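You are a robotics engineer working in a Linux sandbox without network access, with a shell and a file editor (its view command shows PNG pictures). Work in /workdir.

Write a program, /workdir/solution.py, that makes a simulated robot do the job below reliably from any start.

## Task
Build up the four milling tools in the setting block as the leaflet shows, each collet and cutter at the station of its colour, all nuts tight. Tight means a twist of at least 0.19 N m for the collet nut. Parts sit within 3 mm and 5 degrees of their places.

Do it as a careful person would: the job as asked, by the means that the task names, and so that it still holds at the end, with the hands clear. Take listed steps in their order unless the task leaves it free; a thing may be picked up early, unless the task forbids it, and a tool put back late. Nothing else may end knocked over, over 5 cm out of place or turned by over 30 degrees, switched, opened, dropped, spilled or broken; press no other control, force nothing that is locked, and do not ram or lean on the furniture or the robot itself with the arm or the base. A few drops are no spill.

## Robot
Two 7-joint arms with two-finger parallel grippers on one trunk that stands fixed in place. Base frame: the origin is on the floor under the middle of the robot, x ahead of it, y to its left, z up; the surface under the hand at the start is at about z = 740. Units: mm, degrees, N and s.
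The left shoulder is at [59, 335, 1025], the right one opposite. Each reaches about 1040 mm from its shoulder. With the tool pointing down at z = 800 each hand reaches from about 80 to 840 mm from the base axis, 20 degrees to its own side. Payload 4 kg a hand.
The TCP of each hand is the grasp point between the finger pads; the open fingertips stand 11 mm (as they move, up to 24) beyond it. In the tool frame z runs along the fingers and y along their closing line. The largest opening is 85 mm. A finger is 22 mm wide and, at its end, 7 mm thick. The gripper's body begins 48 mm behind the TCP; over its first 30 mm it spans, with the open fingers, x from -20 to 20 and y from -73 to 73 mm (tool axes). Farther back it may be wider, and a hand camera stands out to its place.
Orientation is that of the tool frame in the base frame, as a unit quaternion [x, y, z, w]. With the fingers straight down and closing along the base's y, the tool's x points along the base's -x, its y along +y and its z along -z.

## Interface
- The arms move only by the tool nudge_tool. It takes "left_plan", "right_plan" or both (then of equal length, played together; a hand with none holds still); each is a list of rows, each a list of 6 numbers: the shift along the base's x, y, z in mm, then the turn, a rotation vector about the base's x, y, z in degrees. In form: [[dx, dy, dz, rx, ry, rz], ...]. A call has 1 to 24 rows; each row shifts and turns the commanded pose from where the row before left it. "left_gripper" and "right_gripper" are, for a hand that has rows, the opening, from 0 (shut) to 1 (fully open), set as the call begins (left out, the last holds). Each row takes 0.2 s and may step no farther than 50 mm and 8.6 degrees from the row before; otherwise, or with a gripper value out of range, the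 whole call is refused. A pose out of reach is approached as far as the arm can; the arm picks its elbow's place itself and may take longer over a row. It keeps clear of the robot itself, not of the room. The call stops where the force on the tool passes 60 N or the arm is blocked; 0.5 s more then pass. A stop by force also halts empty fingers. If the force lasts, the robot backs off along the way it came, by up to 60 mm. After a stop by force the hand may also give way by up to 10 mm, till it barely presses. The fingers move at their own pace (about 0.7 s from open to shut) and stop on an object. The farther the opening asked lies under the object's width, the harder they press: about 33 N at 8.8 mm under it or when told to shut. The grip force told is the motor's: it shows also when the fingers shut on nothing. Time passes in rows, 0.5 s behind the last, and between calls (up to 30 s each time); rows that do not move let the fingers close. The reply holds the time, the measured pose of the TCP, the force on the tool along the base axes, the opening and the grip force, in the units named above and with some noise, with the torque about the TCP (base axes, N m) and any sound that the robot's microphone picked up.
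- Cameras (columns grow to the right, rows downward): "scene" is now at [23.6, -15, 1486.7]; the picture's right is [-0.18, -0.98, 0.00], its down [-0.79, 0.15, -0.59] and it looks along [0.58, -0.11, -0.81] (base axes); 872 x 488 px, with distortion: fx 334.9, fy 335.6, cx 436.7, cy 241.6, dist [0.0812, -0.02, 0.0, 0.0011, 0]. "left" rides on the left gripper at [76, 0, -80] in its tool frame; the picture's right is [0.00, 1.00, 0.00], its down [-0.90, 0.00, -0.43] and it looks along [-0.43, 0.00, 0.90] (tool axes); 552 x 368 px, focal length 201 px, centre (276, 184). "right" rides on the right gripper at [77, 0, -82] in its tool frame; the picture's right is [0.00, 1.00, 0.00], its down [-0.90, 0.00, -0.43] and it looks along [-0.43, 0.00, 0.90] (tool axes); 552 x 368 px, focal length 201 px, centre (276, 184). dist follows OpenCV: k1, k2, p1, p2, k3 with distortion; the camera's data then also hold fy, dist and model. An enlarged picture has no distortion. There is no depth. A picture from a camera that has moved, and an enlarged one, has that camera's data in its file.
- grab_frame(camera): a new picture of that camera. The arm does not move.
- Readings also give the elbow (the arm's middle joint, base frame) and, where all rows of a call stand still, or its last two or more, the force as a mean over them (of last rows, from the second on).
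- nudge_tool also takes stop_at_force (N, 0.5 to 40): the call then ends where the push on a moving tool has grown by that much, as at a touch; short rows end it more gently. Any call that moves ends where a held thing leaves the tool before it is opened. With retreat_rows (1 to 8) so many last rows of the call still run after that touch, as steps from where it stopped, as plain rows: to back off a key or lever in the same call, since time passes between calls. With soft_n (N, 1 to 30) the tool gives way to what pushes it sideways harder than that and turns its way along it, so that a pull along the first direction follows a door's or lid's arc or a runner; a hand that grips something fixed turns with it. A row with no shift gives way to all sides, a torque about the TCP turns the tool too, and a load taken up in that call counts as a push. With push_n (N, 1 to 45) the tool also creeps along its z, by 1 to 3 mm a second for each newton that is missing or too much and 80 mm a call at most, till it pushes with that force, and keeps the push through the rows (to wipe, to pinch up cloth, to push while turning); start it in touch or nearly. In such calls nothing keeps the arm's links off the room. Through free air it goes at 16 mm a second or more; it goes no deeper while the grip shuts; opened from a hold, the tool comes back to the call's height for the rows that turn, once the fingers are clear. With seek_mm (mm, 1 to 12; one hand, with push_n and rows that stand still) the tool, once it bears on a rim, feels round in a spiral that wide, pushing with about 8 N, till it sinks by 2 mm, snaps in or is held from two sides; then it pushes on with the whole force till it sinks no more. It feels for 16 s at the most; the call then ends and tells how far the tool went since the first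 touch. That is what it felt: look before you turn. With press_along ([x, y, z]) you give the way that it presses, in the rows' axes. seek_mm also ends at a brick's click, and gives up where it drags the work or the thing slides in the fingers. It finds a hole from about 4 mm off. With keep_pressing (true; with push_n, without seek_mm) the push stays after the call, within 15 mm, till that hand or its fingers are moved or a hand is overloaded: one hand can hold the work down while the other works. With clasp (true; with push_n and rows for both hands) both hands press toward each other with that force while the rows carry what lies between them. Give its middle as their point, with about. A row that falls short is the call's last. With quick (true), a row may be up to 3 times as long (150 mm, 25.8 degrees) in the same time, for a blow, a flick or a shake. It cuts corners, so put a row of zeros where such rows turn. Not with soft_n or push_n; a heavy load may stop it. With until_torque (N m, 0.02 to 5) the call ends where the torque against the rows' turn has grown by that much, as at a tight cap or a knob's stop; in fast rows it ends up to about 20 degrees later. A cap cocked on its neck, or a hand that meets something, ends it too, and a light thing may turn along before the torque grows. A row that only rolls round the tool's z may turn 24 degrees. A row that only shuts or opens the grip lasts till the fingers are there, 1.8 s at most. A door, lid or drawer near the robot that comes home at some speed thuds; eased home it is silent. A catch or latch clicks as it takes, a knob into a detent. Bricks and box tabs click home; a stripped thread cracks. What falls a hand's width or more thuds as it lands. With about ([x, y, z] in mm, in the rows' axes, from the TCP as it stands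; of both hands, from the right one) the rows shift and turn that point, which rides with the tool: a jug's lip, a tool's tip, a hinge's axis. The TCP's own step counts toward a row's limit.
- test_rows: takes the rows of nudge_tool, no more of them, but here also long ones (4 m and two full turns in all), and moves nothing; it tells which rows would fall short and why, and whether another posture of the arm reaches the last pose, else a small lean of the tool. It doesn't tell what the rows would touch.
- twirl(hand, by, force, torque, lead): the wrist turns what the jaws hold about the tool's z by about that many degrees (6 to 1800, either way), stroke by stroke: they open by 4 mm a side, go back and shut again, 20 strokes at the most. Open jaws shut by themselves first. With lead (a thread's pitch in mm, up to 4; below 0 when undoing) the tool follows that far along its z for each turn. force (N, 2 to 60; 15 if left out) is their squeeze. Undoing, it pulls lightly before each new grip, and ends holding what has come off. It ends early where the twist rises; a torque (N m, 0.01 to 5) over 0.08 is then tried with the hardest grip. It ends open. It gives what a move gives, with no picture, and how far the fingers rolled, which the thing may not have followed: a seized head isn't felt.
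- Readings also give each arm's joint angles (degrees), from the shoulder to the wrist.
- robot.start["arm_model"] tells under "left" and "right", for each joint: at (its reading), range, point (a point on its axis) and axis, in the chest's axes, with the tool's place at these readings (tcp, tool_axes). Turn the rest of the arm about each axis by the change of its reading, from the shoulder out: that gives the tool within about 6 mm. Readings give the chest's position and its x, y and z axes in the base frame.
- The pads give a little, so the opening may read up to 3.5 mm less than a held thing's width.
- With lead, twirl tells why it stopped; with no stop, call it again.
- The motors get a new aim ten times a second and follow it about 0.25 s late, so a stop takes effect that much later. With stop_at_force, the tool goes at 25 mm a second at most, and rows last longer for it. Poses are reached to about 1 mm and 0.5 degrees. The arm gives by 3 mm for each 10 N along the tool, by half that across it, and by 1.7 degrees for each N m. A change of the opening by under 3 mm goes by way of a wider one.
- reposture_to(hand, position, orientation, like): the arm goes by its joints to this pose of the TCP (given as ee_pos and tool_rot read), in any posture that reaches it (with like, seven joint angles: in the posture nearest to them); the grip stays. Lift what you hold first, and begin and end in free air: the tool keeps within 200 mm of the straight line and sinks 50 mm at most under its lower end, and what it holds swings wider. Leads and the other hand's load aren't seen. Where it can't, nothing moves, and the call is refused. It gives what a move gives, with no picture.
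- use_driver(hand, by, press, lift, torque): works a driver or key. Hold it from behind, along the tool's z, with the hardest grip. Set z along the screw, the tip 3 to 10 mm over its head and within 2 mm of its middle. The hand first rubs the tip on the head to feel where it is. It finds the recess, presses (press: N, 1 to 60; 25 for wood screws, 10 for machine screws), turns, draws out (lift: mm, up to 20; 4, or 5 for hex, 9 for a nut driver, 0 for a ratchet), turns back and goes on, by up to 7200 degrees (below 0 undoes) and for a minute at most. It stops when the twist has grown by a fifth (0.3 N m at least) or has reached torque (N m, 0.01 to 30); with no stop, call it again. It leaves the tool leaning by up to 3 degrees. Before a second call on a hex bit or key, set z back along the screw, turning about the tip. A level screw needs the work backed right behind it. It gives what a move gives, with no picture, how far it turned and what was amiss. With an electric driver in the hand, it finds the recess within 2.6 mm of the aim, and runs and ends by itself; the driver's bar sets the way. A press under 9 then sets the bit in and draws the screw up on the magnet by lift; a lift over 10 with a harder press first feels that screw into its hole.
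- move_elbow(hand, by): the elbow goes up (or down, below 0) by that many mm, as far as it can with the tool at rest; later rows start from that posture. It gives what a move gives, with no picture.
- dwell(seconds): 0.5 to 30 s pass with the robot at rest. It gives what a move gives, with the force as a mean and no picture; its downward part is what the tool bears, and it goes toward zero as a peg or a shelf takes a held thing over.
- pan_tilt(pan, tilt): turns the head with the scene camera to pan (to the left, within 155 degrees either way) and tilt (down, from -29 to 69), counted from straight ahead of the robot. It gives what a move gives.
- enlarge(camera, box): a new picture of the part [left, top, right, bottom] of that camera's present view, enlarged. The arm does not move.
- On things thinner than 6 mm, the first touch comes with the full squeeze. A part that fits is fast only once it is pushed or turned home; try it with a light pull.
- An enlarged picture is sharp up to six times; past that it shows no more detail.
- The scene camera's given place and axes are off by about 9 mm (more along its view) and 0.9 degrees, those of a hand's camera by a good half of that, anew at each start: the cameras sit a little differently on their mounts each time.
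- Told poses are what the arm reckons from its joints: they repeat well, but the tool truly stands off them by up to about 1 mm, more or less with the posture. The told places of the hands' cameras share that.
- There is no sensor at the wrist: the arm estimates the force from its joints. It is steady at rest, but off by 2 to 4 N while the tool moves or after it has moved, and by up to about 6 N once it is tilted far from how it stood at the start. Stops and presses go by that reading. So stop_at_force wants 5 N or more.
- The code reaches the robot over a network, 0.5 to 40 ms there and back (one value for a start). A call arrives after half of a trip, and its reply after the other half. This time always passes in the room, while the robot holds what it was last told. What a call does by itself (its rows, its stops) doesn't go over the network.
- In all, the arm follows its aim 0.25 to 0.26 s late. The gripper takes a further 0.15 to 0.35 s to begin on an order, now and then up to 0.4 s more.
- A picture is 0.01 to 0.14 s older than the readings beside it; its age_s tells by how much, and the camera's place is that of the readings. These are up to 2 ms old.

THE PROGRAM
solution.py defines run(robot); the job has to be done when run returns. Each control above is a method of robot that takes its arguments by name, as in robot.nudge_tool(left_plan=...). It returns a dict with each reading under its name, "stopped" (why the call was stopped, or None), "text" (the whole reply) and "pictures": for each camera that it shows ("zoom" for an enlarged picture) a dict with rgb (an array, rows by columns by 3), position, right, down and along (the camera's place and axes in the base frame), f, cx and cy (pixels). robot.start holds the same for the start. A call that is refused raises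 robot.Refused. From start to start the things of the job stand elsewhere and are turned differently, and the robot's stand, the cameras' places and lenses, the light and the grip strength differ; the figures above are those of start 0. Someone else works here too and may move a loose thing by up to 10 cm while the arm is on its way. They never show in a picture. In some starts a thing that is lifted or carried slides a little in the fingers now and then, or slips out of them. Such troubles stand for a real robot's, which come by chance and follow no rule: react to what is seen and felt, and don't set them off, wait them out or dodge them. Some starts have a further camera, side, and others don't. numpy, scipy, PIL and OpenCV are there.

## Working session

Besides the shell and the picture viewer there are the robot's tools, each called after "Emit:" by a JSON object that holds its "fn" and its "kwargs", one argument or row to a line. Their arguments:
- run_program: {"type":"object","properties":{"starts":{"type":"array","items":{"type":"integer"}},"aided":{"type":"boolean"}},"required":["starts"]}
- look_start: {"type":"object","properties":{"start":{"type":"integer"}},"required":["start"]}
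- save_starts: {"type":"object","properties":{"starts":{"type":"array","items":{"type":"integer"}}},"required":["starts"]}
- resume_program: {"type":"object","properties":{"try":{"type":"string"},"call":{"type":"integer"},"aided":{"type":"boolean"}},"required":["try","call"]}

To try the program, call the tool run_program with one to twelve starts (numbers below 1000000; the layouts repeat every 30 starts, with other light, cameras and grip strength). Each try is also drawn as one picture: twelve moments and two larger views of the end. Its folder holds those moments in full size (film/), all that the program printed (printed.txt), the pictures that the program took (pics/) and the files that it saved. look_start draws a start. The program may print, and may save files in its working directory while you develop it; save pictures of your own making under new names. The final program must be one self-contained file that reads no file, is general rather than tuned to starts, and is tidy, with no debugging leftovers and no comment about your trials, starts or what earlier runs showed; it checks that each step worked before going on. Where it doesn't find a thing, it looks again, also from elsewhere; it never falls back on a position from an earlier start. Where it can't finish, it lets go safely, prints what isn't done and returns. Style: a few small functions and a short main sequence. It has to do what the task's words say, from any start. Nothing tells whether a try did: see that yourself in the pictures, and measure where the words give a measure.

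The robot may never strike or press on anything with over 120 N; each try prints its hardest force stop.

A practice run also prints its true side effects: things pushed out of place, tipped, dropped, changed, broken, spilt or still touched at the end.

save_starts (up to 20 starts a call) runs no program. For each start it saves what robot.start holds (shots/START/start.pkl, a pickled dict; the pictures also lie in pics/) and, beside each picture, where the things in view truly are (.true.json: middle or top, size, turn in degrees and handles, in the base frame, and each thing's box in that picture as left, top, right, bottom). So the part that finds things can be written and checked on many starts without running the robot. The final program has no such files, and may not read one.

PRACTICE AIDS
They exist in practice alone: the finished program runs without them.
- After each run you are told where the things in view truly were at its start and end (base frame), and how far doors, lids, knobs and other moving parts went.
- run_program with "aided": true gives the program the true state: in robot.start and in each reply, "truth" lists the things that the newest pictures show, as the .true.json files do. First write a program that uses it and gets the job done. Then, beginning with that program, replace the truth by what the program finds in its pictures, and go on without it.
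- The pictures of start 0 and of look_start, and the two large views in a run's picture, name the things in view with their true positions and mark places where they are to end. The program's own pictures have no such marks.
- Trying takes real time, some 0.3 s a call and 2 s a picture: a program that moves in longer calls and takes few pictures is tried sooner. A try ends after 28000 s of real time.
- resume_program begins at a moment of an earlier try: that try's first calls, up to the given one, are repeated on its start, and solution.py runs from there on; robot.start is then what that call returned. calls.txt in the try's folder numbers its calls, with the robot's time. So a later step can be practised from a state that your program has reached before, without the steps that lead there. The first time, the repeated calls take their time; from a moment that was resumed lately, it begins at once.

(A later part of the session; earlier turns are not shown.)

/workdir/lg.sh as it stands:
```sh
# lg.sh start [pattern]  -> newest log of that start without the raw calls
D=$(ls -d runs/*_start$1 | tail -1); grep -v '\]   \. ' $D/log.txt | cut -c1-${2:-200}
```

```bash
cd /workdir; cat p2_find.py p3_arm.py
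```

```text
def bench_spots(step, z):
    return grid(np.arange(*AREA[0], step), np.arange(*AREA[1], step), [z])


def as_map(values, step=CELL):
    return values.reshape(len(np.arange(*AREA[0], step)), -1)


def find_block(views):
    """The block, found by its row of four coloured labels; or None."""
    spots = bench_spots(CELL, BENCH + BLOCK.height + BLOCK.label[2])
    shares = [ndimage.uniform_filter(as_map(np.any([view.sample(view.mask(colour), spots) for view in views], 0)) * 1.0,
                                     (20 // CELL, 60 // CELL)) for colour in SIZES]
    best, block = 2.0, None
    for yaw in span(45, 1.5):
        score = sum(ndimage.shift(share, -(turn_z(yaw) @ station)[:2] / CELL, order=1)
                    for share, station in zip(shares, BLOCK.stations.values()))
        if score.max() > best:
            best = score.max()
            block = Thing("block", "steel", BLOCK, spots[score.argmax()] - turn_z(yaw) @ BLOCK.label, turn_z(yaw))
    if block:
        views = [view for view in views if apart(view.eye, block.place) < 300]
        for reach in (9, 3):
            [block], quality = measure([block], views, (reach, reach, 0), [3, 3, 0, 0, 0, 1], twist=reach / 2)
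        return block if quality > 0.15 else None


def patches(view, part):
    """The pixels at and around patches of the part's colour that are not too large for it."""
    mask = view.mask(part.colour).astype(np.uint8)
    if part.colour in HUES:
        _, labels, sizes, _ = cv2.connectedComponentsWithStats(mask)
        limit = (1.5 * part.shape.width + 15) * view.f / (view.eye[2] - BENCH - 40)
        mask = mask * (sizes[:, 2:4].max(1) < limit)[labels]
    return cv2.dilate(mask, np.ones((13, 13)))


def evidence(view, part, others, blur):
    return match([(view, part.edges(view, others))], blur) * np.sqrt(part.painted(view, others))


def guesses(view, part, block):
    """Scored guesses at where the view shows the part, turned as it is and at its height."""
    mark = part.shape.paint[0][1] * part.axes[:, 2]
    spots = bench_spots(2.5, part.place[2] + mark[2])
    spots = spots[view.sample(patches(view, part), spots) > 0]
    cells = spots // 40 @ [1000, 1, 0]
    for cell in np.unique(cells):
        feet = spots[cells == cell] - mark
        edge = replace(part, place=feet.mean(0)).edges(view)
        scores = view.agreement(edge, feet - feet.mean(0), 1.2).sum(1) / (20 + len(edge))
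        guess = replace(part, place=feet[scores.argmax()])
        if scores.max() > 0.1 and not BLOCK.inside(block.local(guess.middle)):
            yield evidence(view, guess, [block], 1.2), guess


def sightings(view, rests, block):
    """The best guesses in the view, each fitted and scored. rests holds the part in each way that it may be resting."""
    tried = []
    for score, guess in sorted((hit for rest in rests for hit in guesses(view, rest, block)), key=lambda hit: -hit[0]):
        if score > 0.06 and len(tried) < 5 and all(apart(guess.middle, other) > 8 for other in tried):
            tried.append(guess.middle)
            swing = 6 * guess.lies
            [guess], _ = measure([guess], [view], (2, 2, 0), [2, 2, 0.5, swing / 2, swing / 2, 3 + swing], [block],
                                 twist=90 * (guess.kind == "holder"))
            yield evidence(view, guess, [block], 0.6), guess, view


def search(views, rests, block):
    """Where the views show such a part, the surest first. A second viewpoint that agrees makes it surer."""
    hits = sorted(((score, part, view.eye) for view in views for score, part, view in sightings(view, rests, block)),
                  key=lambda hit: -hit[0])
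    found = []
    for score, part, eye in hits:
        if all(apart(part.middle, other.middle) > 20 for _, other in found):
            second = [more for more, other, elsewhere in hits
                      if np.linalg.norm(part.middle - other.middle) < 7 and apart(eye, elsewhere) > 50]
            found.append((score + max(second, default=0) / 2, part))
    return sorted(found, key=lambda hit: -hit[0])


def resting(part, fallen):
    """The part at the height at which it would stand, or else lie."""
    shape = part.shape
    if not fallen:
        racked = part.kind == "cutter"
        return [replace(part, place=(BENCH + 4 * racked) * UP, axes=np.eye(3), sunk=25 if racked else -np.inf)]
    slope, height = (6.5, 9.6) if part.kind == "collet" else (0, min(shape.flat + 2, max(shape.profile)[0]))
    rests = [replace(part, place=(BENCH + height) * UP, axes=turn_z(yaw) @ turn([0, 90 - slope, 0]), sunk=-np.inf)
             for yaw in range(0, 360, 15)]
    if part.kind == "nut":
        rests.append(replace(part, place=(BENCH + shape.height) * UP, axes=turn([180, 0, 0])))
    return rests


def clutter_map(views):
    """For each cell of the bench, how high something may stand on it: no view shows bare bench through it."""
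    hidden, heights = True, 0.0
    for z in range(0, 260, 10):
        spots = bench_spots(CELL, BENCH + z)
        hidden &= ~np.any([view.sample(view.mask("bench"), spots) for view in views], 0)
        heights = heights + 10 * as_map(hidden)
    taken = ndimage.binary_opening(heights > 0, np.ones((3, 3)))
    return BENCH + taken * np.clip(heights, 25, 25 + 2.5 * CELL * np.maximum(ndimage.distance_transform_edt(taken) - 2, 0))


# ---------------------------------------------------------------- the arms
# A pose is [x, y, z, yaw, tilt]. The closing line stays level; the fingers point down, swung by tilt
# toward the heading yaw, which is also the camera's side.

STILL = [[0.0] * 6]
HOME_JOINTS = [-14, 30, -40, 80, 20, 70, 0]


def tool_axes(yaw, tilt):
    angles = np.stack([yaw, np.negative(tilt)], -1)
    return Rotation.from_euler("ZY", angles, degrees=True).as_matrix() * [1, -1, -1]


def raised(pose, by):
    return pose + [0, 0, by, 0, 0]


def lean(axis, yaw):
    """The tilt at which a hand with this yaw would point straight down the axis."""
    yaw = np.radians(yaw)
    return np.degrees(np.arctan2(-axis[0] * np.cos(yaw) - axis[1] * np.sin(yaw), axis[2]))


class Arm:
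    def __init__(self, robot, name):
        self.robot, self.name, self.side = robot, name, 1 if name == "left" else -1
        self.shoulder = np.array([59.0, 335 * self.side, 1025])
        self.home = np.array([400.0, 520 * self.side, 1000, 0, 15])
        self.reading = robot.start
        self.mount, self.bench_colour = np.zeros(6), np.ones(3)
        self.load = None        # the part in the fingers, in the tool frame
        self.lens = View(robot.start["pictures"][name], self.mount, self.bench_colour)
        self.lens.eye, self.lens.axes = (self.lens.eye - self.place) @ self.axes, self.axes.T @ self.lens.axes

    def read(self, what):
        return np.array(self.reading[f"{self.name}_{what}"], float)

    @property
    def place(self):
        return self.read("ee_pos")

    @property
    def axes(self):
        return Rotation.from_quat(self.read("tool_rot")).as_matrix()

    @property
    def width(self):
        return float(self.read("grip_width"))

    @property
    def pose(self):
        roughly = heading(self.place - self.shoulder) - self.side * (self.read("joint angles")[6] + 20)
        yaw = roughly + wrap(heading(self.axes[:, 1]) + 90 - roughly)
        return np.r_[self.place, yaw, lean(-self.axes[:, 2], yaw)]

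    def strain(self, poses):
        """How awkward these poses are for the arm; about 10 at its limits."""
        way = tool_axes(poses[:, 3], poses[:, 4])[:, :, 2]
        wrist = poses[:, :3] - 310 * way - self.shoulder
        reach = np.linalg.norm(wrist, axis=1)
        inward = -(way * wrist)[:, :2].sum(1) / apart(wrist, 0)
        roll = poses[:, 3] - heading(wrist) + 20 * self.side
        return ((np.maximum(reach - 660, 0) / 30) ** 3 + (np.maximum(330 - reach, 0) / 30) ** 3
                + (np.maximum(inward, 0) / 0.2) ** 3 + (roll / 200) ** 2 + (roll / 125) ** 8)

    # -- moving

    def nudge(self, rows, opening=None, **options):
        if opening is not None:
            options[self.name + "_gripper"] = float(np.clip(opening / 85, 0, 1))
        for first in range(0, len(rows), 24):
            options[self.name + "_plan"] = np.array(rows[first:first + 24], float).tolist()
            self.reading = self.robot.nudge_tool(**options)
            if self.reading["stopped"]:
                break
        if self.load and self.width < self.load.shape.width - 4:
            lost, self.load = self.load, None
            raise Trouble(f"the {lost.kind} slipped out of the fingers")
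        return self.reading["stopped"]

    def rows_to(self, poses, step=42.0, swing=7.0):
        rows, place, axes, start = [], self.place, self.axes, self.pose
        for end in poses:
            count = int(max(np.linalg.norm((end - start)[:3]) / step, np.linalg.norm((end - start)[3:]) / swing)) + 1
            for pose in np.linspace(start, end, count + 1)[1:]:
                rows.append(np.r_[pose[:3] - place, rotvec(tool_axes(*pose[3:]) @ axes.T)])
                place, axes = pose[:3], tool_axes(*pose[3:])
            rows, start = rows + STILL, end
        return rows

    def reaches(self, poses):
        rows = np.array(self.rows_to(poses, 400, 60))
        verdict = self.robot.test_rows(**{self.name + "_plan": rows[rows.any(1)].tolist()})
        return f"{self.name} hand would fall short" not in verdict

    def move(self, *poses, opening=None):
        stopped = self.nudge(self.rows_to(poses), opening)
        if stopped or np.linalg.norm(self.place - poses[-1][:3]) > 12:
            raise Trouble(f"the {self.name} arm did not get to its place ({stopped})")

    def settle(self, target, point=np.zeros(3)):
        """Corrects the small misses of the arm, until this point of the tool frame is over the target."""
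        for _ in range(5):
            miss = target - self.place - self.axes @ point
            if apart(miss, 0) < 0.35 and abs(miss[2]) < 1.5:
                break
            self.nudge([np.r_[miss, 0, 0, 0]])

    def lower(self, by, step=4.0, force=9):
        """Goes down gently; tells whether something was touched on the way."""
        count = int(max(by, 0) / step) + 1
        return bool(self.nudge([[0, 0, -by / count, 0, 0, 0]] * count, stop_at_force=force))

    def grip(self, opening):
        self.nudge(STILL, opening)

    def let_go(self):
        self.load = None
        self.grip(self.width + 12)

    def unwind(self, pose):
        """Goes to the pose by the joints, in the arm's usual posture."""
        orientation = Rotation.from_matrix(tool_axes(*pose[3:])).as_quat().tolist()
        self.reading = self.robot.reposture_to(hand=self.name, position=pose[:3].tolist(), orientation=orientation,
                                               like=HOME_JOINTS)

    # -- the part in the fingers

    def take_on(self, part):
        self.load = replace(part, place=(part.place - self.place) @ self.axes, axes=self.axes.T @ part.axes, sunk=-np.inf)

    @property
    def held(self):
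        return replace(self.load, place=self.place + self.axes @ self.load.place, axes=self.axes @ self.load.axes)

    def pose_for(self, goal, yaw):
        """The pose, near this yaw, that brings the held part to the goal."""
        axis = self.load.axes[:, 2]
        tilt = wrap(np.degrees(np.arctan2(axis[0], -axis[2])) + lean(goal.axes[:, 2], yaw))
        if goal.keyed:
            yaw += wrap(heading(goal.axes[:, 0]) - heading(tool_axes(yaw, tilt) @ self.load.axes[:, 0]), 180)
        return np.r_[goal.place - tool_axes(yaw, tilt) @ self.load.place, yaw, tilt]

    # -- looking

    def picture(self, box, masked=True):
        picture = self.robot.enlarge(camera=self.name, box=[int(side) for side in box])["pictures"]["zoom"]
        fingers = [corners @ self.axes.T + self.place for corners in finger_boxes(self.width)]
        return View(picture, self.mount, self.bench_colour, fingers if masked else ())

    def close_up(self, points, margin, masked=True):
        """An enlarged view of these points and so many mm around them."""
        local = (points - self.place) @ self.axes
        at, size = self.lens.pixel(local), np.array(self.lens.rgb.shape[1::-1])
        zoom = ((np.ptp(at, axis=0) + 2 * margin * self.lens.scale(local)) / size).max()
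        half = size * np.clip(zoom, 1 / 6, 1) / 2
        middle = np.clip((at.min(0) + at.max(0)) / 2, half, size - half)
        return self.picture([*(middle - half), *(middle + half)], masked)

    def look_at(self, things, margin=10):
        edge = np.vstack([moved(ring(r, z), thing.place, thing.axes) for thing in things for r, z in thing.shape.profile])
        return self.close_up(edge[:, :3], margin)

    def scan(self):
        """A wide view, and enlarged views of its part that the fingers leave free."""
        size = np.tile(self.lens.rgb.shape[1::-1], 2)
        wide = self.picture(size * [0, 0, 1, 1])
        wide.bench_colour = self.bench_colour = np.median(wide.rgb[wide.clear > 0][::7], axis=0)
        return wide, [self.picture(size * [u, v, u + 0.42, v + 0.42]) for u in (0.12, 0.46) for v in (0.02, 0.24)]

    def calibrate(self):
        """Finds how the camera sits on its mount, from the pads of the open fingers."""
        for x in (550, 620, 480):
            self.move(np.array([x, 300 * self.side, 1000, 0, 25]), opening=85)
            pads = moved(pad_edges(), self.place, self.axes)[:, :3]
            views = [self.close_up(pad, 9, masked=False) for pad in np.split(pads, 2)]
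            mount, quality = mount_error(views, self.place, self.axes)
            if quality > 0.15:
                self.mount = mount
                self.lens.eye, self.lens.axes = self.lens.eye + self.lens.axes @ mount[:3], self.lens.axes @ turn(mount[3:])
                return
        raise Trouble(f"the {self.name} camera does not show its fingers")
```

```bash
cd /workdir; cat p4_job.py; cat dbg.py
```

```text
# ---------------------------------------------------------------- keeping clear of things

def hand_points(width):
    """Points on the underside of the hand and its camera, in the tool frame."""
    body = [grid((-20, 20), span(73, 24), [-48]), grid((-45, 0, 45), span(60, 30), (-90, -150)),
            grid((55, 78, 100), span(22, 22), (-68, -115))]
    return np.vstack(finger_boxes(width) + body + [grid([0], (-width / 2 - 7, width / 2 + 7), [fingertip(width)])])


class Relief:
    """How high things stand on the bench."""

    def __init__(self, clutter, block, parts):
        spots = bench_spots(CELL, 0)
        heights, local = clutter.ravel().copy(), abs(block.local(spots))
        heights[(local[:, 0] < 64) & (local[:, 1] < 174)] = BENCH + 9
        heights[(local[:, 0] < 36) & (local[:, 1] < 154)] = block.place[2] + 10
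        for part in parts:
            for z in np.linspace(0, part.shape.height, 7):
                radius, point = part.shape.radius(z), part.point(z)
                near = apart(spots, point) < radius + 1
                heights[near] = np.maximum(heights[near], point[2] + (radius if part.lies else 0))
        self.near, self.wide = (ndimage.maximum_filter(as_map(heights), size) for size in (3, 9))

    @staticmethod
    def at(heights, points):
        cells = np.clip(np.rint((points[..., :2] - np.array(AREA)[:, 0]) / CELL), 0, np.subtract(heights.shape, 1))
        return heights[tuple(np.moveaxis(cells.astype(int), -1, 0))]

    def overlaps(self, poses, points):
        """How deep these tool points reach into things at each pose: as they are, and with room to spare."""
        points = poses[:, None, :3] + points @ tool_axes(poses[:, 3], poses[:, 4]).transpose(0, 2, 1)
        return [(self.at(heights, points) - points[..., 2]).max(1) for heights in (self.near, self.wide)]

    def crowding(self, poses, points):
        near, wide = self.overlaps(poses, points)
        return np.clip(near, 0, 60) / 2 + np.clip(wide, 0, 30) / 15

    def free_spots(self):
        """Places with room all round to set a part down, which both hands reach."""
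        room = CELL * ndimage.distance_transform_edt(self.near < BENCH + 1).ravel()
        spots = bench_spots(CELL, BENCH)
        return [spots[(np.minimum(room, 75) - apart(spots, wanted) / 8).argmax()] for wanted in ([450, -50, 0], [450, -350, 0])]


def grip_yaws(thing):
    return wrap(heading(thing.axes[:, 2]), 180) + span(180, 180) if thing.lies else span(200, 10)


def grip_poses(thing, yaw, tilt, depth):
    way = tool_axes(yaw, tilt)[:, :, 2]
    return np.c_[thing.point(thing.shape.hold) + (depth - fingertip(thing.shape.width))[:, None] * way, yaw, tilt]


def grip_depth(room, tilt):
    """How far the fingertips may go past the held spot, with this much room under it."""
    tilt = np.radians(np.minimum(abs(tilt), 60))
    return np.minimum((room - 11 * np.sin(tilt)) / np.cos(tilt), 14)


def clearance(part, tilt):
    """How far over its grip pose the hand is clear of the part."""
    top = max(part.place[2], part.point(part.shape.height)[2]) + part.lies * part.shape.width / 2
    return top - part.point(part.shape.hold)[2] + 28 + abs(tilt) / 8


def ways(arm, part, goal, relief):
    """The cheapest ways for this arm to bring the part to the goal: cost, pick pose and put pose."""
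    yaw, tilt, put_yaw = grid(grip_yaws(part), span(56, 8), grip_yaws(goal)).T
    slant = wrap(tilt - lean(part.axes[:, 2], yaw))
    put_tilt = wrap(slant + lean(goal.axes[:, 2], put_yaw))
    flats = tool_axes(put_yaw, put_tilt) @ tool_axes(yaw, tilt).transpose(0, 2, 1) @ part.axes[:, 0]
    miss = wrap(heading(goal.axes[:, 0]) - heading(flats), 180) * goal.keyed
    shape = part.shape
    depth = np.minimum.reduce([grip_depth(shape.hold - shape.floor + 100 * (abs(slant) > 60), slant),
                               grip_depth(part.point(shape.hold)[2] - BENCH - 2.5, tilt),
                               grip_depth(goal.point(shape.hold)[2] - BENCH - 2.5, put_tilt)])
    picks, puts = grip_poses(part, yaw, tilt, depth), grip_poses(goal, put_yaw + miss, put_tilt, depth)
    cost = (tilt / 40) ** 2 + (put_tilt / 25) ** 2 + abs(put_yaw - yaw) / 400 + np.maximum(4 - depth, 0) / 2
    cost += arm.strain(raised(picks, 70)) + arm.strain(raised(puts, 70))
    usable = np.flatnonzero((abs(miss) <= 5) & (abs(put_tilt) < 58) & (cost < 40))
    if not len(usable):
        return []
    hand = hand_points(shape.width + OPENING)
    cost = cost[usable] + relief.crowding(picks[usable], hand) + relief.crowding(puts[usable], hand)
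    return [(cost[i], picks[usable[i]], puts[usable[i]]) for i in np.argsort(cost)[:60:4]]


# ---------------------------------------------------------------- the job

OPENING = 14                                                          # the fingers open this much wider than a part
SEAT = {"holder": -26.0, "collet": 31.0, "cutter": 23.0, "nut": 51.0}     # a seated part's foot, over the block's top
MOUTH = {"holder": 0.0, "collet": 55.0, "cutter": 68.0, "nut": 86.0}      # where its foot is when it begins to enter
THREAD, TIGHT = 1.5, 0.35
VIEWPOINTS = {"left": [(380, 230), (550, 230), (700, 200)],
              "right": [(380, -520), (550, -520), (700, -500), (680, -170), (530, -150), (380, -150)]}


class Job:
    def __init__(self, robot):
        self.robot = robot
        self.arms = [Arm(robot, name) for name in ("left", "right")]
        self.block = self.clutter = None
        self.loose = ([Thing("holder", "steel", HOLDER) for _ in SIZES] + [Thing("nut", "black", NUT) for _ in SIZES]
                      + [Thing("collet", colour, collet(size)) for colour, size in SIZES.items()]
                      + [Thing("cutter", colour, cutter(size)) for colour, size in SIZES.items()])
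        self.stacks = {colour: [] for colour in SIZES}

    def known(self, but=None):
        parts = self.loose + sum(self.stacks.values(), [])
        return [part for part in parts if part.place is not None and part is not but]

    def relief(self, but=None):
        return Relief(self.clutter, self.block, self.known(but))

    # -- getting about

    def route(self, arm, start, end, part=None):
        """Poses from start to end: up, across on the robot's side of the far things, and down."""
        corners = np.array([start, start, end, end])
        if apart(start, end) > 120:
            corners[1:3, 0] = np.minimum(corners[1:3, 0], self.block.place[0] + 30)
        points = hand_points(arm.width)
        if arm.load:
            load = arm.load
            points = np.vstack([points] + [moved(ring(r, z), load.place, load.axes)[::4, :3] for r, z in load.shape.profile])
        path = np.vstack([np.linspace(a, b, 40) for a, b in zip(corners, corners[1:])]) * [1, 1, 0, 1, 1]
        corners[:, 2] = max(self.relief(part).overlaps(path, points)[1].max() + 15, min(start[2], end[2]))
        corners[:2, 2], corners[2:, 2] = max(corners[0, 2], start[2]), max(corners[0, 2], end[2])
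        poses = [start]
        for pose in (*corners, end):
            if np.abs(pose - poses[-1]).max() > 1:
                poses.append(pose)
        return poses[1:] or [end]

    def go(self, arm, pose, opening=None, part=None):
        for other in self.arms:
            if other is not arm and apart(other.pose, other.home) > 20:
                other.move(*self.route(other, other.pose, other.home))
        arm.move(*self.route(arm, arm.pose, pose, part), opening=opening)

    # -- finding

    def survey(self, shift=0):
        """Wide and enlarged views of the whole bench."""
        wides, tiles = [], []
        for arm in self.arms:
            if self.clutter is not None:
                self.go(arm, arm.home)
            for x, y in VIEWPOINTS[arm.name]:
                arm.move(np.array([x - abs(shift) / 2, y + shift, 1000, 0, 15]), opening=85)
                wide, close = arm.scan()
                wides, tiles = wides + [wide], tiles + close
            arm.move(arm.home)
        return wides, tiles

    def identify(self, parts, views, fallen):
        """Gives these like parts the best places in the views that no other part has."""
        for score, guess in search(views, resting(parts[0], fallen), self.block) if parts else ():
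            wanted = [part for part in parts if part.place is None]
            if wanted and score > 0.45 and all(apart(guess.middle, other.middle) > 20 for other in self.known()):
                wanted[0].place, wanted[0].axes, wanted[0].sunk = guess.place, guess.axes, guess.sunk

    def identify_missing(self, views):
        for fallen in (False, True):
            for kind, colour in dict.fromkeys((part.kind, part.colour) for part in self.loose):
                self.identify([part for part in self.loose if (part.kind, part.colour) == (kind, colour) and part.place is None],
                              views, fallen)

    def prepare(self):
        for arm in self.arms:
            arm.unwind(np.array([450, 330 * arm.side, 1040, 0, 25]))
            arm.calibrate()
        for shift in (0, 70, -70):
            wides, tiles = self.survey(shift)
            self.block = find_block(tiles)
            if self.block:
                break
        else:
            raise Trouble("the setting block was not found")
        self.identify_missing(tiles)
        self.clutter = clutter_map(wides)
        for part in self.known():
            away = as_map(apart(bench_spots(CELL, 0), part.middle))
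            if part.kind != "cutter":
                self.clutter[away < part.shape.width / 2 + 7] = BENCH
            if part.colour in SIZES:
                self.clutter[away < 45] = np.minimum(self.clutter[away < 45], BENCH + 25)

    def find_again(self, part, near):
        """Looks for a lost part: around where it was, then over the whole bench."""
        part.place = None
        if near is not None:
            arm = min(self.arms, key=lambda arm: apart(arm.shoulder, near) + 60 * arm.side)
            tiles = []
            for offset in (-130, 0):
                self.go(arm, np.array([np.clip(near[0] - 50 + offset, 330 - offset / -2, 700 + offset), near[1], 980, 0, 15]), 85)
                tiles += arm.scan()[1]
            self.identify_missing(tiles)
        for shift in (70, -70):
            if part.place is None:
                self.identify_missing(self.survey(shift)[1])
        if part.place is None:
            raise Trouble(f"the {part.kind} was not found")

    # -- taking and putting

    def seat(self, part, colour):
        place = self.block.place + self.block.axes @ BLOCK.stations[colour] + SEAT[part.kind] * UP
        return replace(part, place=place, axes=self.block.axes @ turn_z(90), sunk=-np.inf, keyed=part.kind == "holder")

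    def plan(self, part, seat):
        """An arm, its pick and put poses, and the goal: the seat, or a place on the way to it."""
        relief = self.relief(part)
        goals = [(6 * (part.lies and part.kind != "cutter"), seat)]
        for spot in relief.free_spots():
            if part.kind != "cutter":
                goals.append((6 - 3 * part.lies, replace(part, place=spot, axes=np.eye(3))))
            if part.axes[2, 2] < 0.7:
                lying = resting(part, True)[12]
                goals.append((16, replace(lying, place=lying.place * UP + spot * [1, 1, 0] + [lying.shape.height / 2, 0, 0])))
        options = [(extra + cost, arm, pick, put, goal) for extra, goal in goals for arm in self.arms
                   for cost, pick, put in ways(arm, part, goal, relief)]
        for _, arm, pick, put, goal in sorted(options, key=lambda option: option[0])[:40]:
            if arm.reaches([raised(pick, 60), pick, raised(pick, 60), raised(put, 60), put]):
                return arm, pick, put, goal
        raise Trouble(f"the {part.kind} is out of reach")

    def sight(self, arm, part):
        """Measures the part from over it. Tells how far its held spot and its heading were off, or None."""
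        view, frame = arm.look_at([part], 14), turn_z(arm.pose[3])
        errors = [3, 3, 2, 0, 5, 5] if part.lies else [3, 3, 2, 0, 0, 5]
        others = [self.block] + [other for other in self.known(part) if apart(other.place, part.place) < 90]
        [seen], quality = measure([part], [view], (9, 9, 4.5 * (part.kind == "collet")), errors, others,
                                  24 * (part.kind == "holder"), frame)
        if quality < 0.25 or (part.kind != "cutter" and seen.painted(view, others) < 0.3):
            return None
        turned = wrap(heading(seen.axes[:, 2]) - heading(part.axes[:, 2])) * part.lies
        off = np.r_[seen.point(part.shape.hold) - part.point(part.shape.hold), turned, 0]
        part.place, part.axes = seen.place, seen.axes
        return off

    def approach(self, arm, part, pick):
        """Brings the open fingers down around the part."""
        above = clearance(part, pick[4])
        self.go(arm, raised(pick, above), part.shape.width + OPENING)
        for _ in range(3):
            off = self.sight(arm, part)
            if off is None:
                raise Lost(f"the {part.kind} is not where it was")
            pick = pick + off
            arm.move(raised(pick, above))
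            if np.abs(off).max() < 5:
                break
        arm.settle(raised(pick, above)[:3])
        if arm.lower(arm.place[2] - pick[2]) and arm.place[2] > pick[2] + 3:
            arm.move(raised(pick, above))
            raise Blocked(f"the fingers met something beside the {part.kind}")
        arm.settle(pick[:3])
        return pick

    def take(self, arm, part, pick):
        pick = self.approach(arm, part, pick)
        arm.grip(0)
        if not -3.8 < arm.width - part.shape.width < 1.5:
            arm.grip(part.shape.width + OPENING)
            arm.move(raised(pick, clearance(part, pick[4])))
            raise Lost(f"the fingers missed the {part.kind}")
        arm.take_on(part)

    def check_load(self, arm, view):
        """Measures how the part sits in the fingers."""
        [held], quality = measure([arm.held], [view], (6, 0, 9), [3, 0.3, 3, 0.3, 1.5, 4], (),
                                  24 * (arm.load.kind == "holder"), turn_z(arm.pose[3]))
        if quality < 0.2:
            raise Trouble(f"the {held.kind} has shifted in the fingers")
        arm.take_on(held)

    def set_down(self, arm, part, goal, yaw):
        self.go(arm, raised(arm.pose_for(goal, yaw), 12), part=part)
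        arm.lower(24, step=2)
        part.place, part.axes = arm.held.place * [1, 1, 0] + goal.place * UP, goal.axes if goal.lies else upright(arm.held.axes)
        self.release(arm, part)

    def release(self, arm, part):
        arm.let_go()
        arm.move(raised(arm.pose, clearance(part, arm.pose[4])))

    def station(self, arm, colour, view, others=()):
        """The place of the station's axis at the block's top, as this view shows it."""
        stack = self.stacks[colour] or [self.block]
        seen, quality = measure(stack, [view], (4.5, 4.5, 0), [2, 2, 0.3, 0, 0, 0], others)
        if quality < 0.2:
            raise Trouble(f"the {colour} station does not look as it should")
        return seen[0].place - stack[0].place

    def insert(self, arm, part, colour, yaw):
        """Brings the held part over the station, measures both, and lowers it into its seat."""
        seat = self.seat(part, colour)
        mouth = MOUTH[part.kind] - SEAT[part.kind]
        over = mouth + 12 + 22 * (part.kind == "nut")
        self.go(arm, raised(arm.pose_for(seat, yaw), over), part=part)
        for attempt in range(3):
            self.check_load(arm, arm.look_at([arm.held], 12))
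            view = arm.look_at(self.stacks[colour][-2:] or [seat], 8 if self.stacks[colour] else 45)
            aim = replace(seat, place=seat.place + self.station(arm, colour, view, [arm.held]))
            pose = arm.pose_for(aim, yaw)
            arm.move(raised(pose, over))
            arm.settle(aim.place + over * UP, arm.load.place)
            arm.move(raised(pose, mouth + 4))
            arm.settle(aim.place + (mouth + 3) * UP, arm.load.place)
            if self.sink(arm, aim, mouth) < min(mouth - 10, 12):
                part.place, part.axes, part.sunk = aim.place, aim.axes, -np.inf
                return self.release(arm, part)
            arm.move(raised(arm.pose, over - (arm.held.place - aim.place)[2]))
        raise Trouble(f"the {part.kind} does not go into the {colour} station")

    def sink(self, arm, seat, mouth):
        """Lowers the held part, feeling for the way in where it catches. Tells how far over its seat it ends."""
        def gap():
            return (arm.held.place - seat.place)[2]

        arm.lower(gap() + 1, step=3)
        if gap() > mouth - 6 and seat.kind != "nut":
            arm.nudge(STILL * 2, push_n=10, seek_mm=4, press_along=[0, 0, -1])
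            arm.lower(gap() + 1, step=3)
        if seat.keyed and 2.5 < gap() < 14:
            for swing in (1, -1, -1, 1):
                if gap() > 2.5:
                    arm.nudge([[0, 0, 0, 0, 0, swing]] * 6, push_n=8, press_along=[0, 0, -1],
                              about=(arm.held.place - arm.place).tolist())
        return gap()

    def seated(self, arm, part, colour):
        """Looks whether the released part sits in its seat."""
        view, stack = arm.look_at([part], 14), self.stacks[colour]
        [seen], quality = measure([part], [view], (1.5, 1.5, 12), [0.5, 0.5, 4, 1, 1, 2], [self.block, *stack])
        if quality < 0.25:
            raise Lost(f"the {part.kind} is not in its station")
        good = seen.place[2] - part.place[2] < 2.5
        part.place = seen.place
        return good

    def transfer(self, part, colour):
        """One move of the part toward its seat. Tells whether it is seated now."""
        seat = self.seat(part, colour)
        arm, pick, put, goal = self.plan(part, seat)
        self.take(arm, part, pick)
        try:
            if goal is not seat:
                arm.move(raised(arm.pose, 25))
                self.check_load(arm, arm.look_at([arm.held], 12))
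                return self.set_down(arm, part, goal, put[3])
            self.insert(arm, part, colour, put[3])
        except Trouble as trouble:
            if not arm.load:
                part.place = arm.place * [1, 1, 0] + BENCH * UP
                raise Lost(str(trouble))
            self.set_down(arm, part, replace(part), pick[3])
            raise
        return self.seated(arm, part, colour)

    def fit_part(self, kind, colour):
        """Gets a part of this kind into the station."""
        parts = [part for part in self.loose if part.kind == kind and part.colour in (colour, "steel", "black")]
        part = max(parts, key=lambda part: -np.inf if part.place is None else part.place[1])
        lost = part.place is None
        for _ in range(8):
            if lost:
                self.find_again(part, part.place)
            try:
                lost = False
                if self.transfer(part, colour):
                    self.loose.remove(part)
                    part.place = self.seat(part, colour).place
                    return self.stacks[colour].append(part)
            except Trouble as trouble:
                print(f"{colour} station: {trouble}; trying again")
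                lost = isinstance(trouble, Lost)
        raise Trouble(f"the {kind} could not be fitted")

    def tighten(self, colour):
        """Screws the station's nut down until its twist has risen."""
        nut, relief = self.stacks[colour][-1], self.relief(self.stacks[colour][-1])
        poses = grip_poses(nut, span(90, 30), np.zeros(7), np.full(7, NUT.hold - NUT.floor))
        arm, pose = min(((arm, pose) for arm in self.arms for pose in poses),
                        key=lambda choice: choice[0].strain(raised(choice[1], 50)[None])[0] + apart(choice[0].place, nut.place) / 1000)
        self.approach(arm, nut, pose)
        turned = 0
        for _ in range(4):
            arm.reading = self.robot.twirl(hand=arm.name, by=1800, lead=THREAD, torque=TIGHT)
            turned += abs(arm.reading["fingers rolled"])
            if arm.reading["stopped"]:
                break
        arm.move(raised(arm.pose, 70))
        if "twist" not in (arm.reading["stopped"] or "twist") or turned < 700:
            raise Trouble("the nut did not screw down")


def run(robot):
    job, undone = Job(robot), {}
    try:
        job.prepare()
    except Trouble as trouble:
        return print(f"Nothing is built: {trouble}.")
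    for kind in ("holder", "collet", "cutter", "nut"):
        for colour in SIZES:
            try:
                if colour not in undone:
                    job.fit_part(kind, colour)
                    if kind == "nut":
                        job.tighten(colour)
            except Trouble as trouble:
                undone[colour] = trouble
    for arm in job.arms:
        job.go(arm, arm.home)
    for colour, trouble in undone.items():
        print(f"The {colour} tool is not finished: {trouble}.")


# ======== DEV ONLY
import pickle as _pk, time as _tm, sys as _sys, traceback as _tb
np.set_printoptions(precision=1, suppress=True, linewidth=200)
_L = open('log.txt', 'w'); _REC = []; _TRUTH = {}; _NOW = [0]; _N = [0]; _T0 = _tm.time()
def _log(*a): print(f'[{_N[0]} {_NOW[0]:.0f}]', *a, file=_L, flush=True)
_NAMES = {'twist drill':('cutter','red'),'end mill':('cutter','blue'),'ball mill':('cutter','green'),'reamer':('cutter','yellow'),'tool holder':('holder','steel'),'collet nut':('nut','black'),**{c+' collet':('collet',c) for c in SIZES}}
class _Proxy:
    def __init__(s, r): s._r = r; s.start = r.start; s.Refused = r.Refused
    def __getattr__(s, name):
        f = getattr(s._r, name)
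        def call(**kw):
            _N[0] += 1
            try: o = f(**kw)
            except Exception as e: _log('  !!', name, repr(e)[:300]); raise
            _NOW[0] = o.get('t', _NOW[0])
            if o.get('truth'): _TRUTH['t'] = o['truth']
            h = kw.get('hand') or ('left' if 'left_plan' in kw else 'right')
            if name in ('nudge_tool', 'twirl', 'reposture_to'):
                rows = np.array(kw.get(h+'_plan', [[0]*6]))
                ex = {k: (np.round(v, 2).tolist()) for k, v in kw.items() if k not in (h+'_plan', 'hand', 'like', 'orientation')}
                txt = [l[:160] for l in o['text'].split('\n') if l and not l.startswith(('left_', 'right_', 't:', 'chest', 'head')) and 'joints allow' not in l and 'force on the tool changed' not in l]
                _log('  .', name[:5], h[0], len(rows), rows.sum(0)[:3], ex or '', '->', np.array(o[h+'_ee_pos']), 'F', np.array(o[h+'_ft_force']), 'w', o[h+'_grip_width'], 'STOP' if o['stopped'] else '', txt or '')
            if name == 'test_rows' and any('fall short' in k for k in o): _log('  . test', h[0], o['text'][:200].replace('\n', ' '))
            return o
        return call
_vi = View.__init__
def _vinit(s, picture, mount, bench_colour, fingers=()):
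    _vi(s, picture, mount, bench_colour, fingers); s.args = (dict(picture), np.array(mount), np.array(bench_colour), fingers)
View.__init__ = _vinit
def _cmp(th):
    T = [t for t in _TRUTH.get('t', []) if _NAMES.get(t['name']) == (th.kind, th.colour)]
    if not T: return ''
    t = min(T, key=lambda t: np.linalg.norm(np.array(t['centre']) - th.middle))
    return f"err {th.middle - t['centre']} tilt {np.degrees(np.arccos(np.clip(th.axes[2,2],-1,1))):.1f}/{t.get('tilt')}" + (f" yaw {wrap(heading(th.axes[:,0]) - t['yaw'], 180):.1f}" if th.kind == 'holder' else '')
def _plain(t): return dict(kind=t.kind, colour=t.colour, place=t.place, axes=t.axes, sunk=t.sunk)
_measure = measure
def measure(things, views, reach, errors, others=(), twist=0, frame=np.eye(3)):
    out, q = _measure(things, views, reach, errors, others, twist, frame)
    who = _sys._getframe(1).f_code.co_name
    if who not in ('sightings', 'find_block'):
        _log(' M', len(_REC), who, things[-1].kind, f'q {q:.2f} p {out[-1].painted(views[0], others) if things[0].kind != "block" else 0:.2f} moved', out[0].place - things[0].place, 'at', out[-1].place, _cmp(out[-1]))
        _REC.append(dict(who=who, things=[_plain(t) for t in things], out=[_plain(t) for t in out], q=q, views=[v.args for v in views], reach=reach, errors=errors, others=[_plain(t) for t in others], twist=twist, frame=frame, truth=_TRUTH.get('t')))
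    return out, q
_search = search
def search(views, rests, block):
    o = _search(views, rests, block); n = 4 if rests[0].kind in ('holder', 'nut') else 1
    _log(' S', rests[0].kind, rests[0].colour, len(rests), ' '.join(f'{s:.2f}@{p.middle[0]:.0f},{p.middle[1]:.0f}' for s, p in o[:n+1])); return o
def _wrap(cls, name, show):
    f = getattr(cls, name)
    def g(s, *a, **k):
        try: o = f(s, *a, **k)
        except Trouble as e: _log('X', name, e); raise
        show(s, a, o); return o
    setattr(cls, name, g)
_SURV = []
_wrap(Job, 'survey', lambda s, a, o: _SURV.append([[v.args for v in L] for L in o]))
_wrap(Job, 'prepare', lambda s, a, o: _log('BLOCK', s.block.place, heading(s.block.axes[:, 0])))
_wrap(Job, 'plan', lambda s, a, o: _log('PLAN', a[0].kind, a[0].colour, o[0].name, o[1], o[2], 'seat' if o[3] is a[1] else 'STAGE'))
_wrap(Job, 'sink', lambda s, a, o: _log(' gap', round(o, 1)))
_wrap(Job, 'transfer', lambda s, a, o: _log('DONE' if o else 'notyet', a[0].kind, a[1]))
_wrap(Job, 'tighten', lambda s, a, o: _log('TIGHT', a[0]))
_me = mount_error
def mount_error(*a):
    o = _me(*a); _log('MOUNT', np.round(o[0], 2).tolist(), round(o[1], 2)); return o
_run = run
def run(robot):
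    try: _run(_Proxy(robot))
    except BaseException: _log(_tb.format_exc()); print('CRASH')
    _log('END real', round(_tm.time() - _T0)); _pk.dump(dict(rec=_REC, surv=_SURV), open('rec.pkl', 'wb'))
```

```bash
cd /workdir; bash lg.sh 0 200 | tail -n +150; ls runs/009_start0 runs/009_start0/film; grep -n "twirl" runs/009_start0/log.txt | cut -c1-900
```

```text
[631 911] DONE nut green
[633 914]  M 78 sight nut q 0.69 p 0.94 moved [-0.7 -0.3  0.4] at [ 629.4 -138.4  830.4] err [-0.6 -0.4  0.4] tilt 0.0/0
[638 1038] TIGHT green
[639 1038] PLAN nut black right [422.4 115.7 765.1  50.    0. ] [ 630.1 -214.1  855.6   50.     0. ] seat
[641 1043]  M 79 sight nut q 0.86 p 1.00 moved [-1.8  0.5  0.4] at [420.6 116.2 739.9] err [-0.4 -0.8 -0.1] tilt 0.0/0
[656 1060]  M 80 check_load nut q 0.71 p 0.97 moved [0.2 0.4 0.4] at [ 630.9 -213.9  899.5] err [-0.1  0.1  0.5] tilt 0.1/0
[657 1060]  M 81 station cutter q 0.70 p 1.00 moved [-0.3 -0.5  0.3] at [ 629.8 -214.5  802.3] err [-0.2  0.5  0.3] tilt 0.0/0
[664 1068]  gap 0.6
[667 1070]  M 82 seated nut q 0.76 p 0.98 moved [-0.2  0.   0.5] at [ 629.6 -214.5  830.8] err [-0.4 -0.5  0.8] tilt 0.1/0
[667 1070] DONE nut yellow
[669 1074]  M 83 sight nut q 0.64 p 0.97 moved [-0.4 -0.3  0.7] at [ 629.7 -214.3  830.7] err [-0.3 -0.3  0.7] tilt 0.0/0
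[679 1189] TIGHT yellow
[682 1196] END real 2565
runs/009_start0:
calls.txt
film
film.png
log.txt
pics
printed.txt
rec.pkl
solution.py

runs/009_start0/film:
00_0s.png
01_29s.png
02_92s.png
03_116s.png
04_164s.png
05_211s.png
06_294s.png
07_365s.png
08_506s.png
09_706s.png
10_1037s.png
11_1196s.png
537:[539 653]   . twirl l 1 [0 0 0] {'by': 1800, 'lead': 1.5, 'torque': 0.35} -> [630.5  13.6 854.5] F [-1.5  1.1 -0.6] w 60.1  ['fingers rolled: 860.0', 'strokes: 6']
538:[540 706]   . twirl l 1 [0 0 0] {'by': 1800, 'lead': 1.5, 'torque': 0.35} -> [629.4  13.4 853.5] F [-1.8  0.8  0.8] w 60.5 STOP ['fingers rolled: 399.0', 'strokes: 5', 'stopped: the twist at the wrist rose to the torque asked for']
601:[600 825]   . twirl r 1 [0 0 0] {'by': 1800, 'lead': 1.5, 'torque': 0.35} -> [629.9 -61.4 853.4] F [ 0.6 -1.1  0.6] w 58.9  ['fingers rolled: 930.0', 'strokes: 6']
602:[601 878]   . twirl r 1 [0 0 0] {'by': 1800, 'lead': 1.5, 'torque': 0.35} -> [629.9 -61.5 853.5] F [-0.8 -0.7  1.5] w 59.2 STOP ['fingers rolled: 380.0', 'strokes: 5', 'stopped: the twist at the wrist rose to the torque asked for']
640:[636 983]   . twirl r 1 [0 0 0] {'by': 1800, 'lead': 1.5, 'torque': 0.35} -> [ 629.5 -138.4  853. ] F [-0.1 -1.9  0.9] w 60.1  ['fingers rolled: 910.0', 'strokes: 6']
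641:[637 1037]   . twirl r 1 [0 0 0] {'by': 1800, 'lead': 1.5, 'torque': 0.35} -> [ 628.6 -138.4  852.3] F [-0.4  0.6  1.1] w 60.1 STOP ['fingers rolled: 406.0', 'strokes: 5', 'stopped: the twist at the wrist rose to the torque asked for']
684:[677 1146]   . twirl r 1 [0 0 0] {'by': 1800, 'lead': 1.5, 'torque': 0.35} -> [ 629.5 -214.4  852.5] F [ 0.3 -0.7  1.3] w 59.2  ['fingers rolled: 930.0', 'strokes: 6']
685:[678 1188]   . twirl r 1 [0 0 0] {'by': 1800, 'lead': 1.5, 'torque': 0.35} -> [ 629.5 -213.8  850.6] F [-0.9 -0.1  1.4] w 58.0 STOP ['fingers rolled: 322.0', 'strokes: 4', 'stopped: the twist at the wrist rose to the torque asked for']
```

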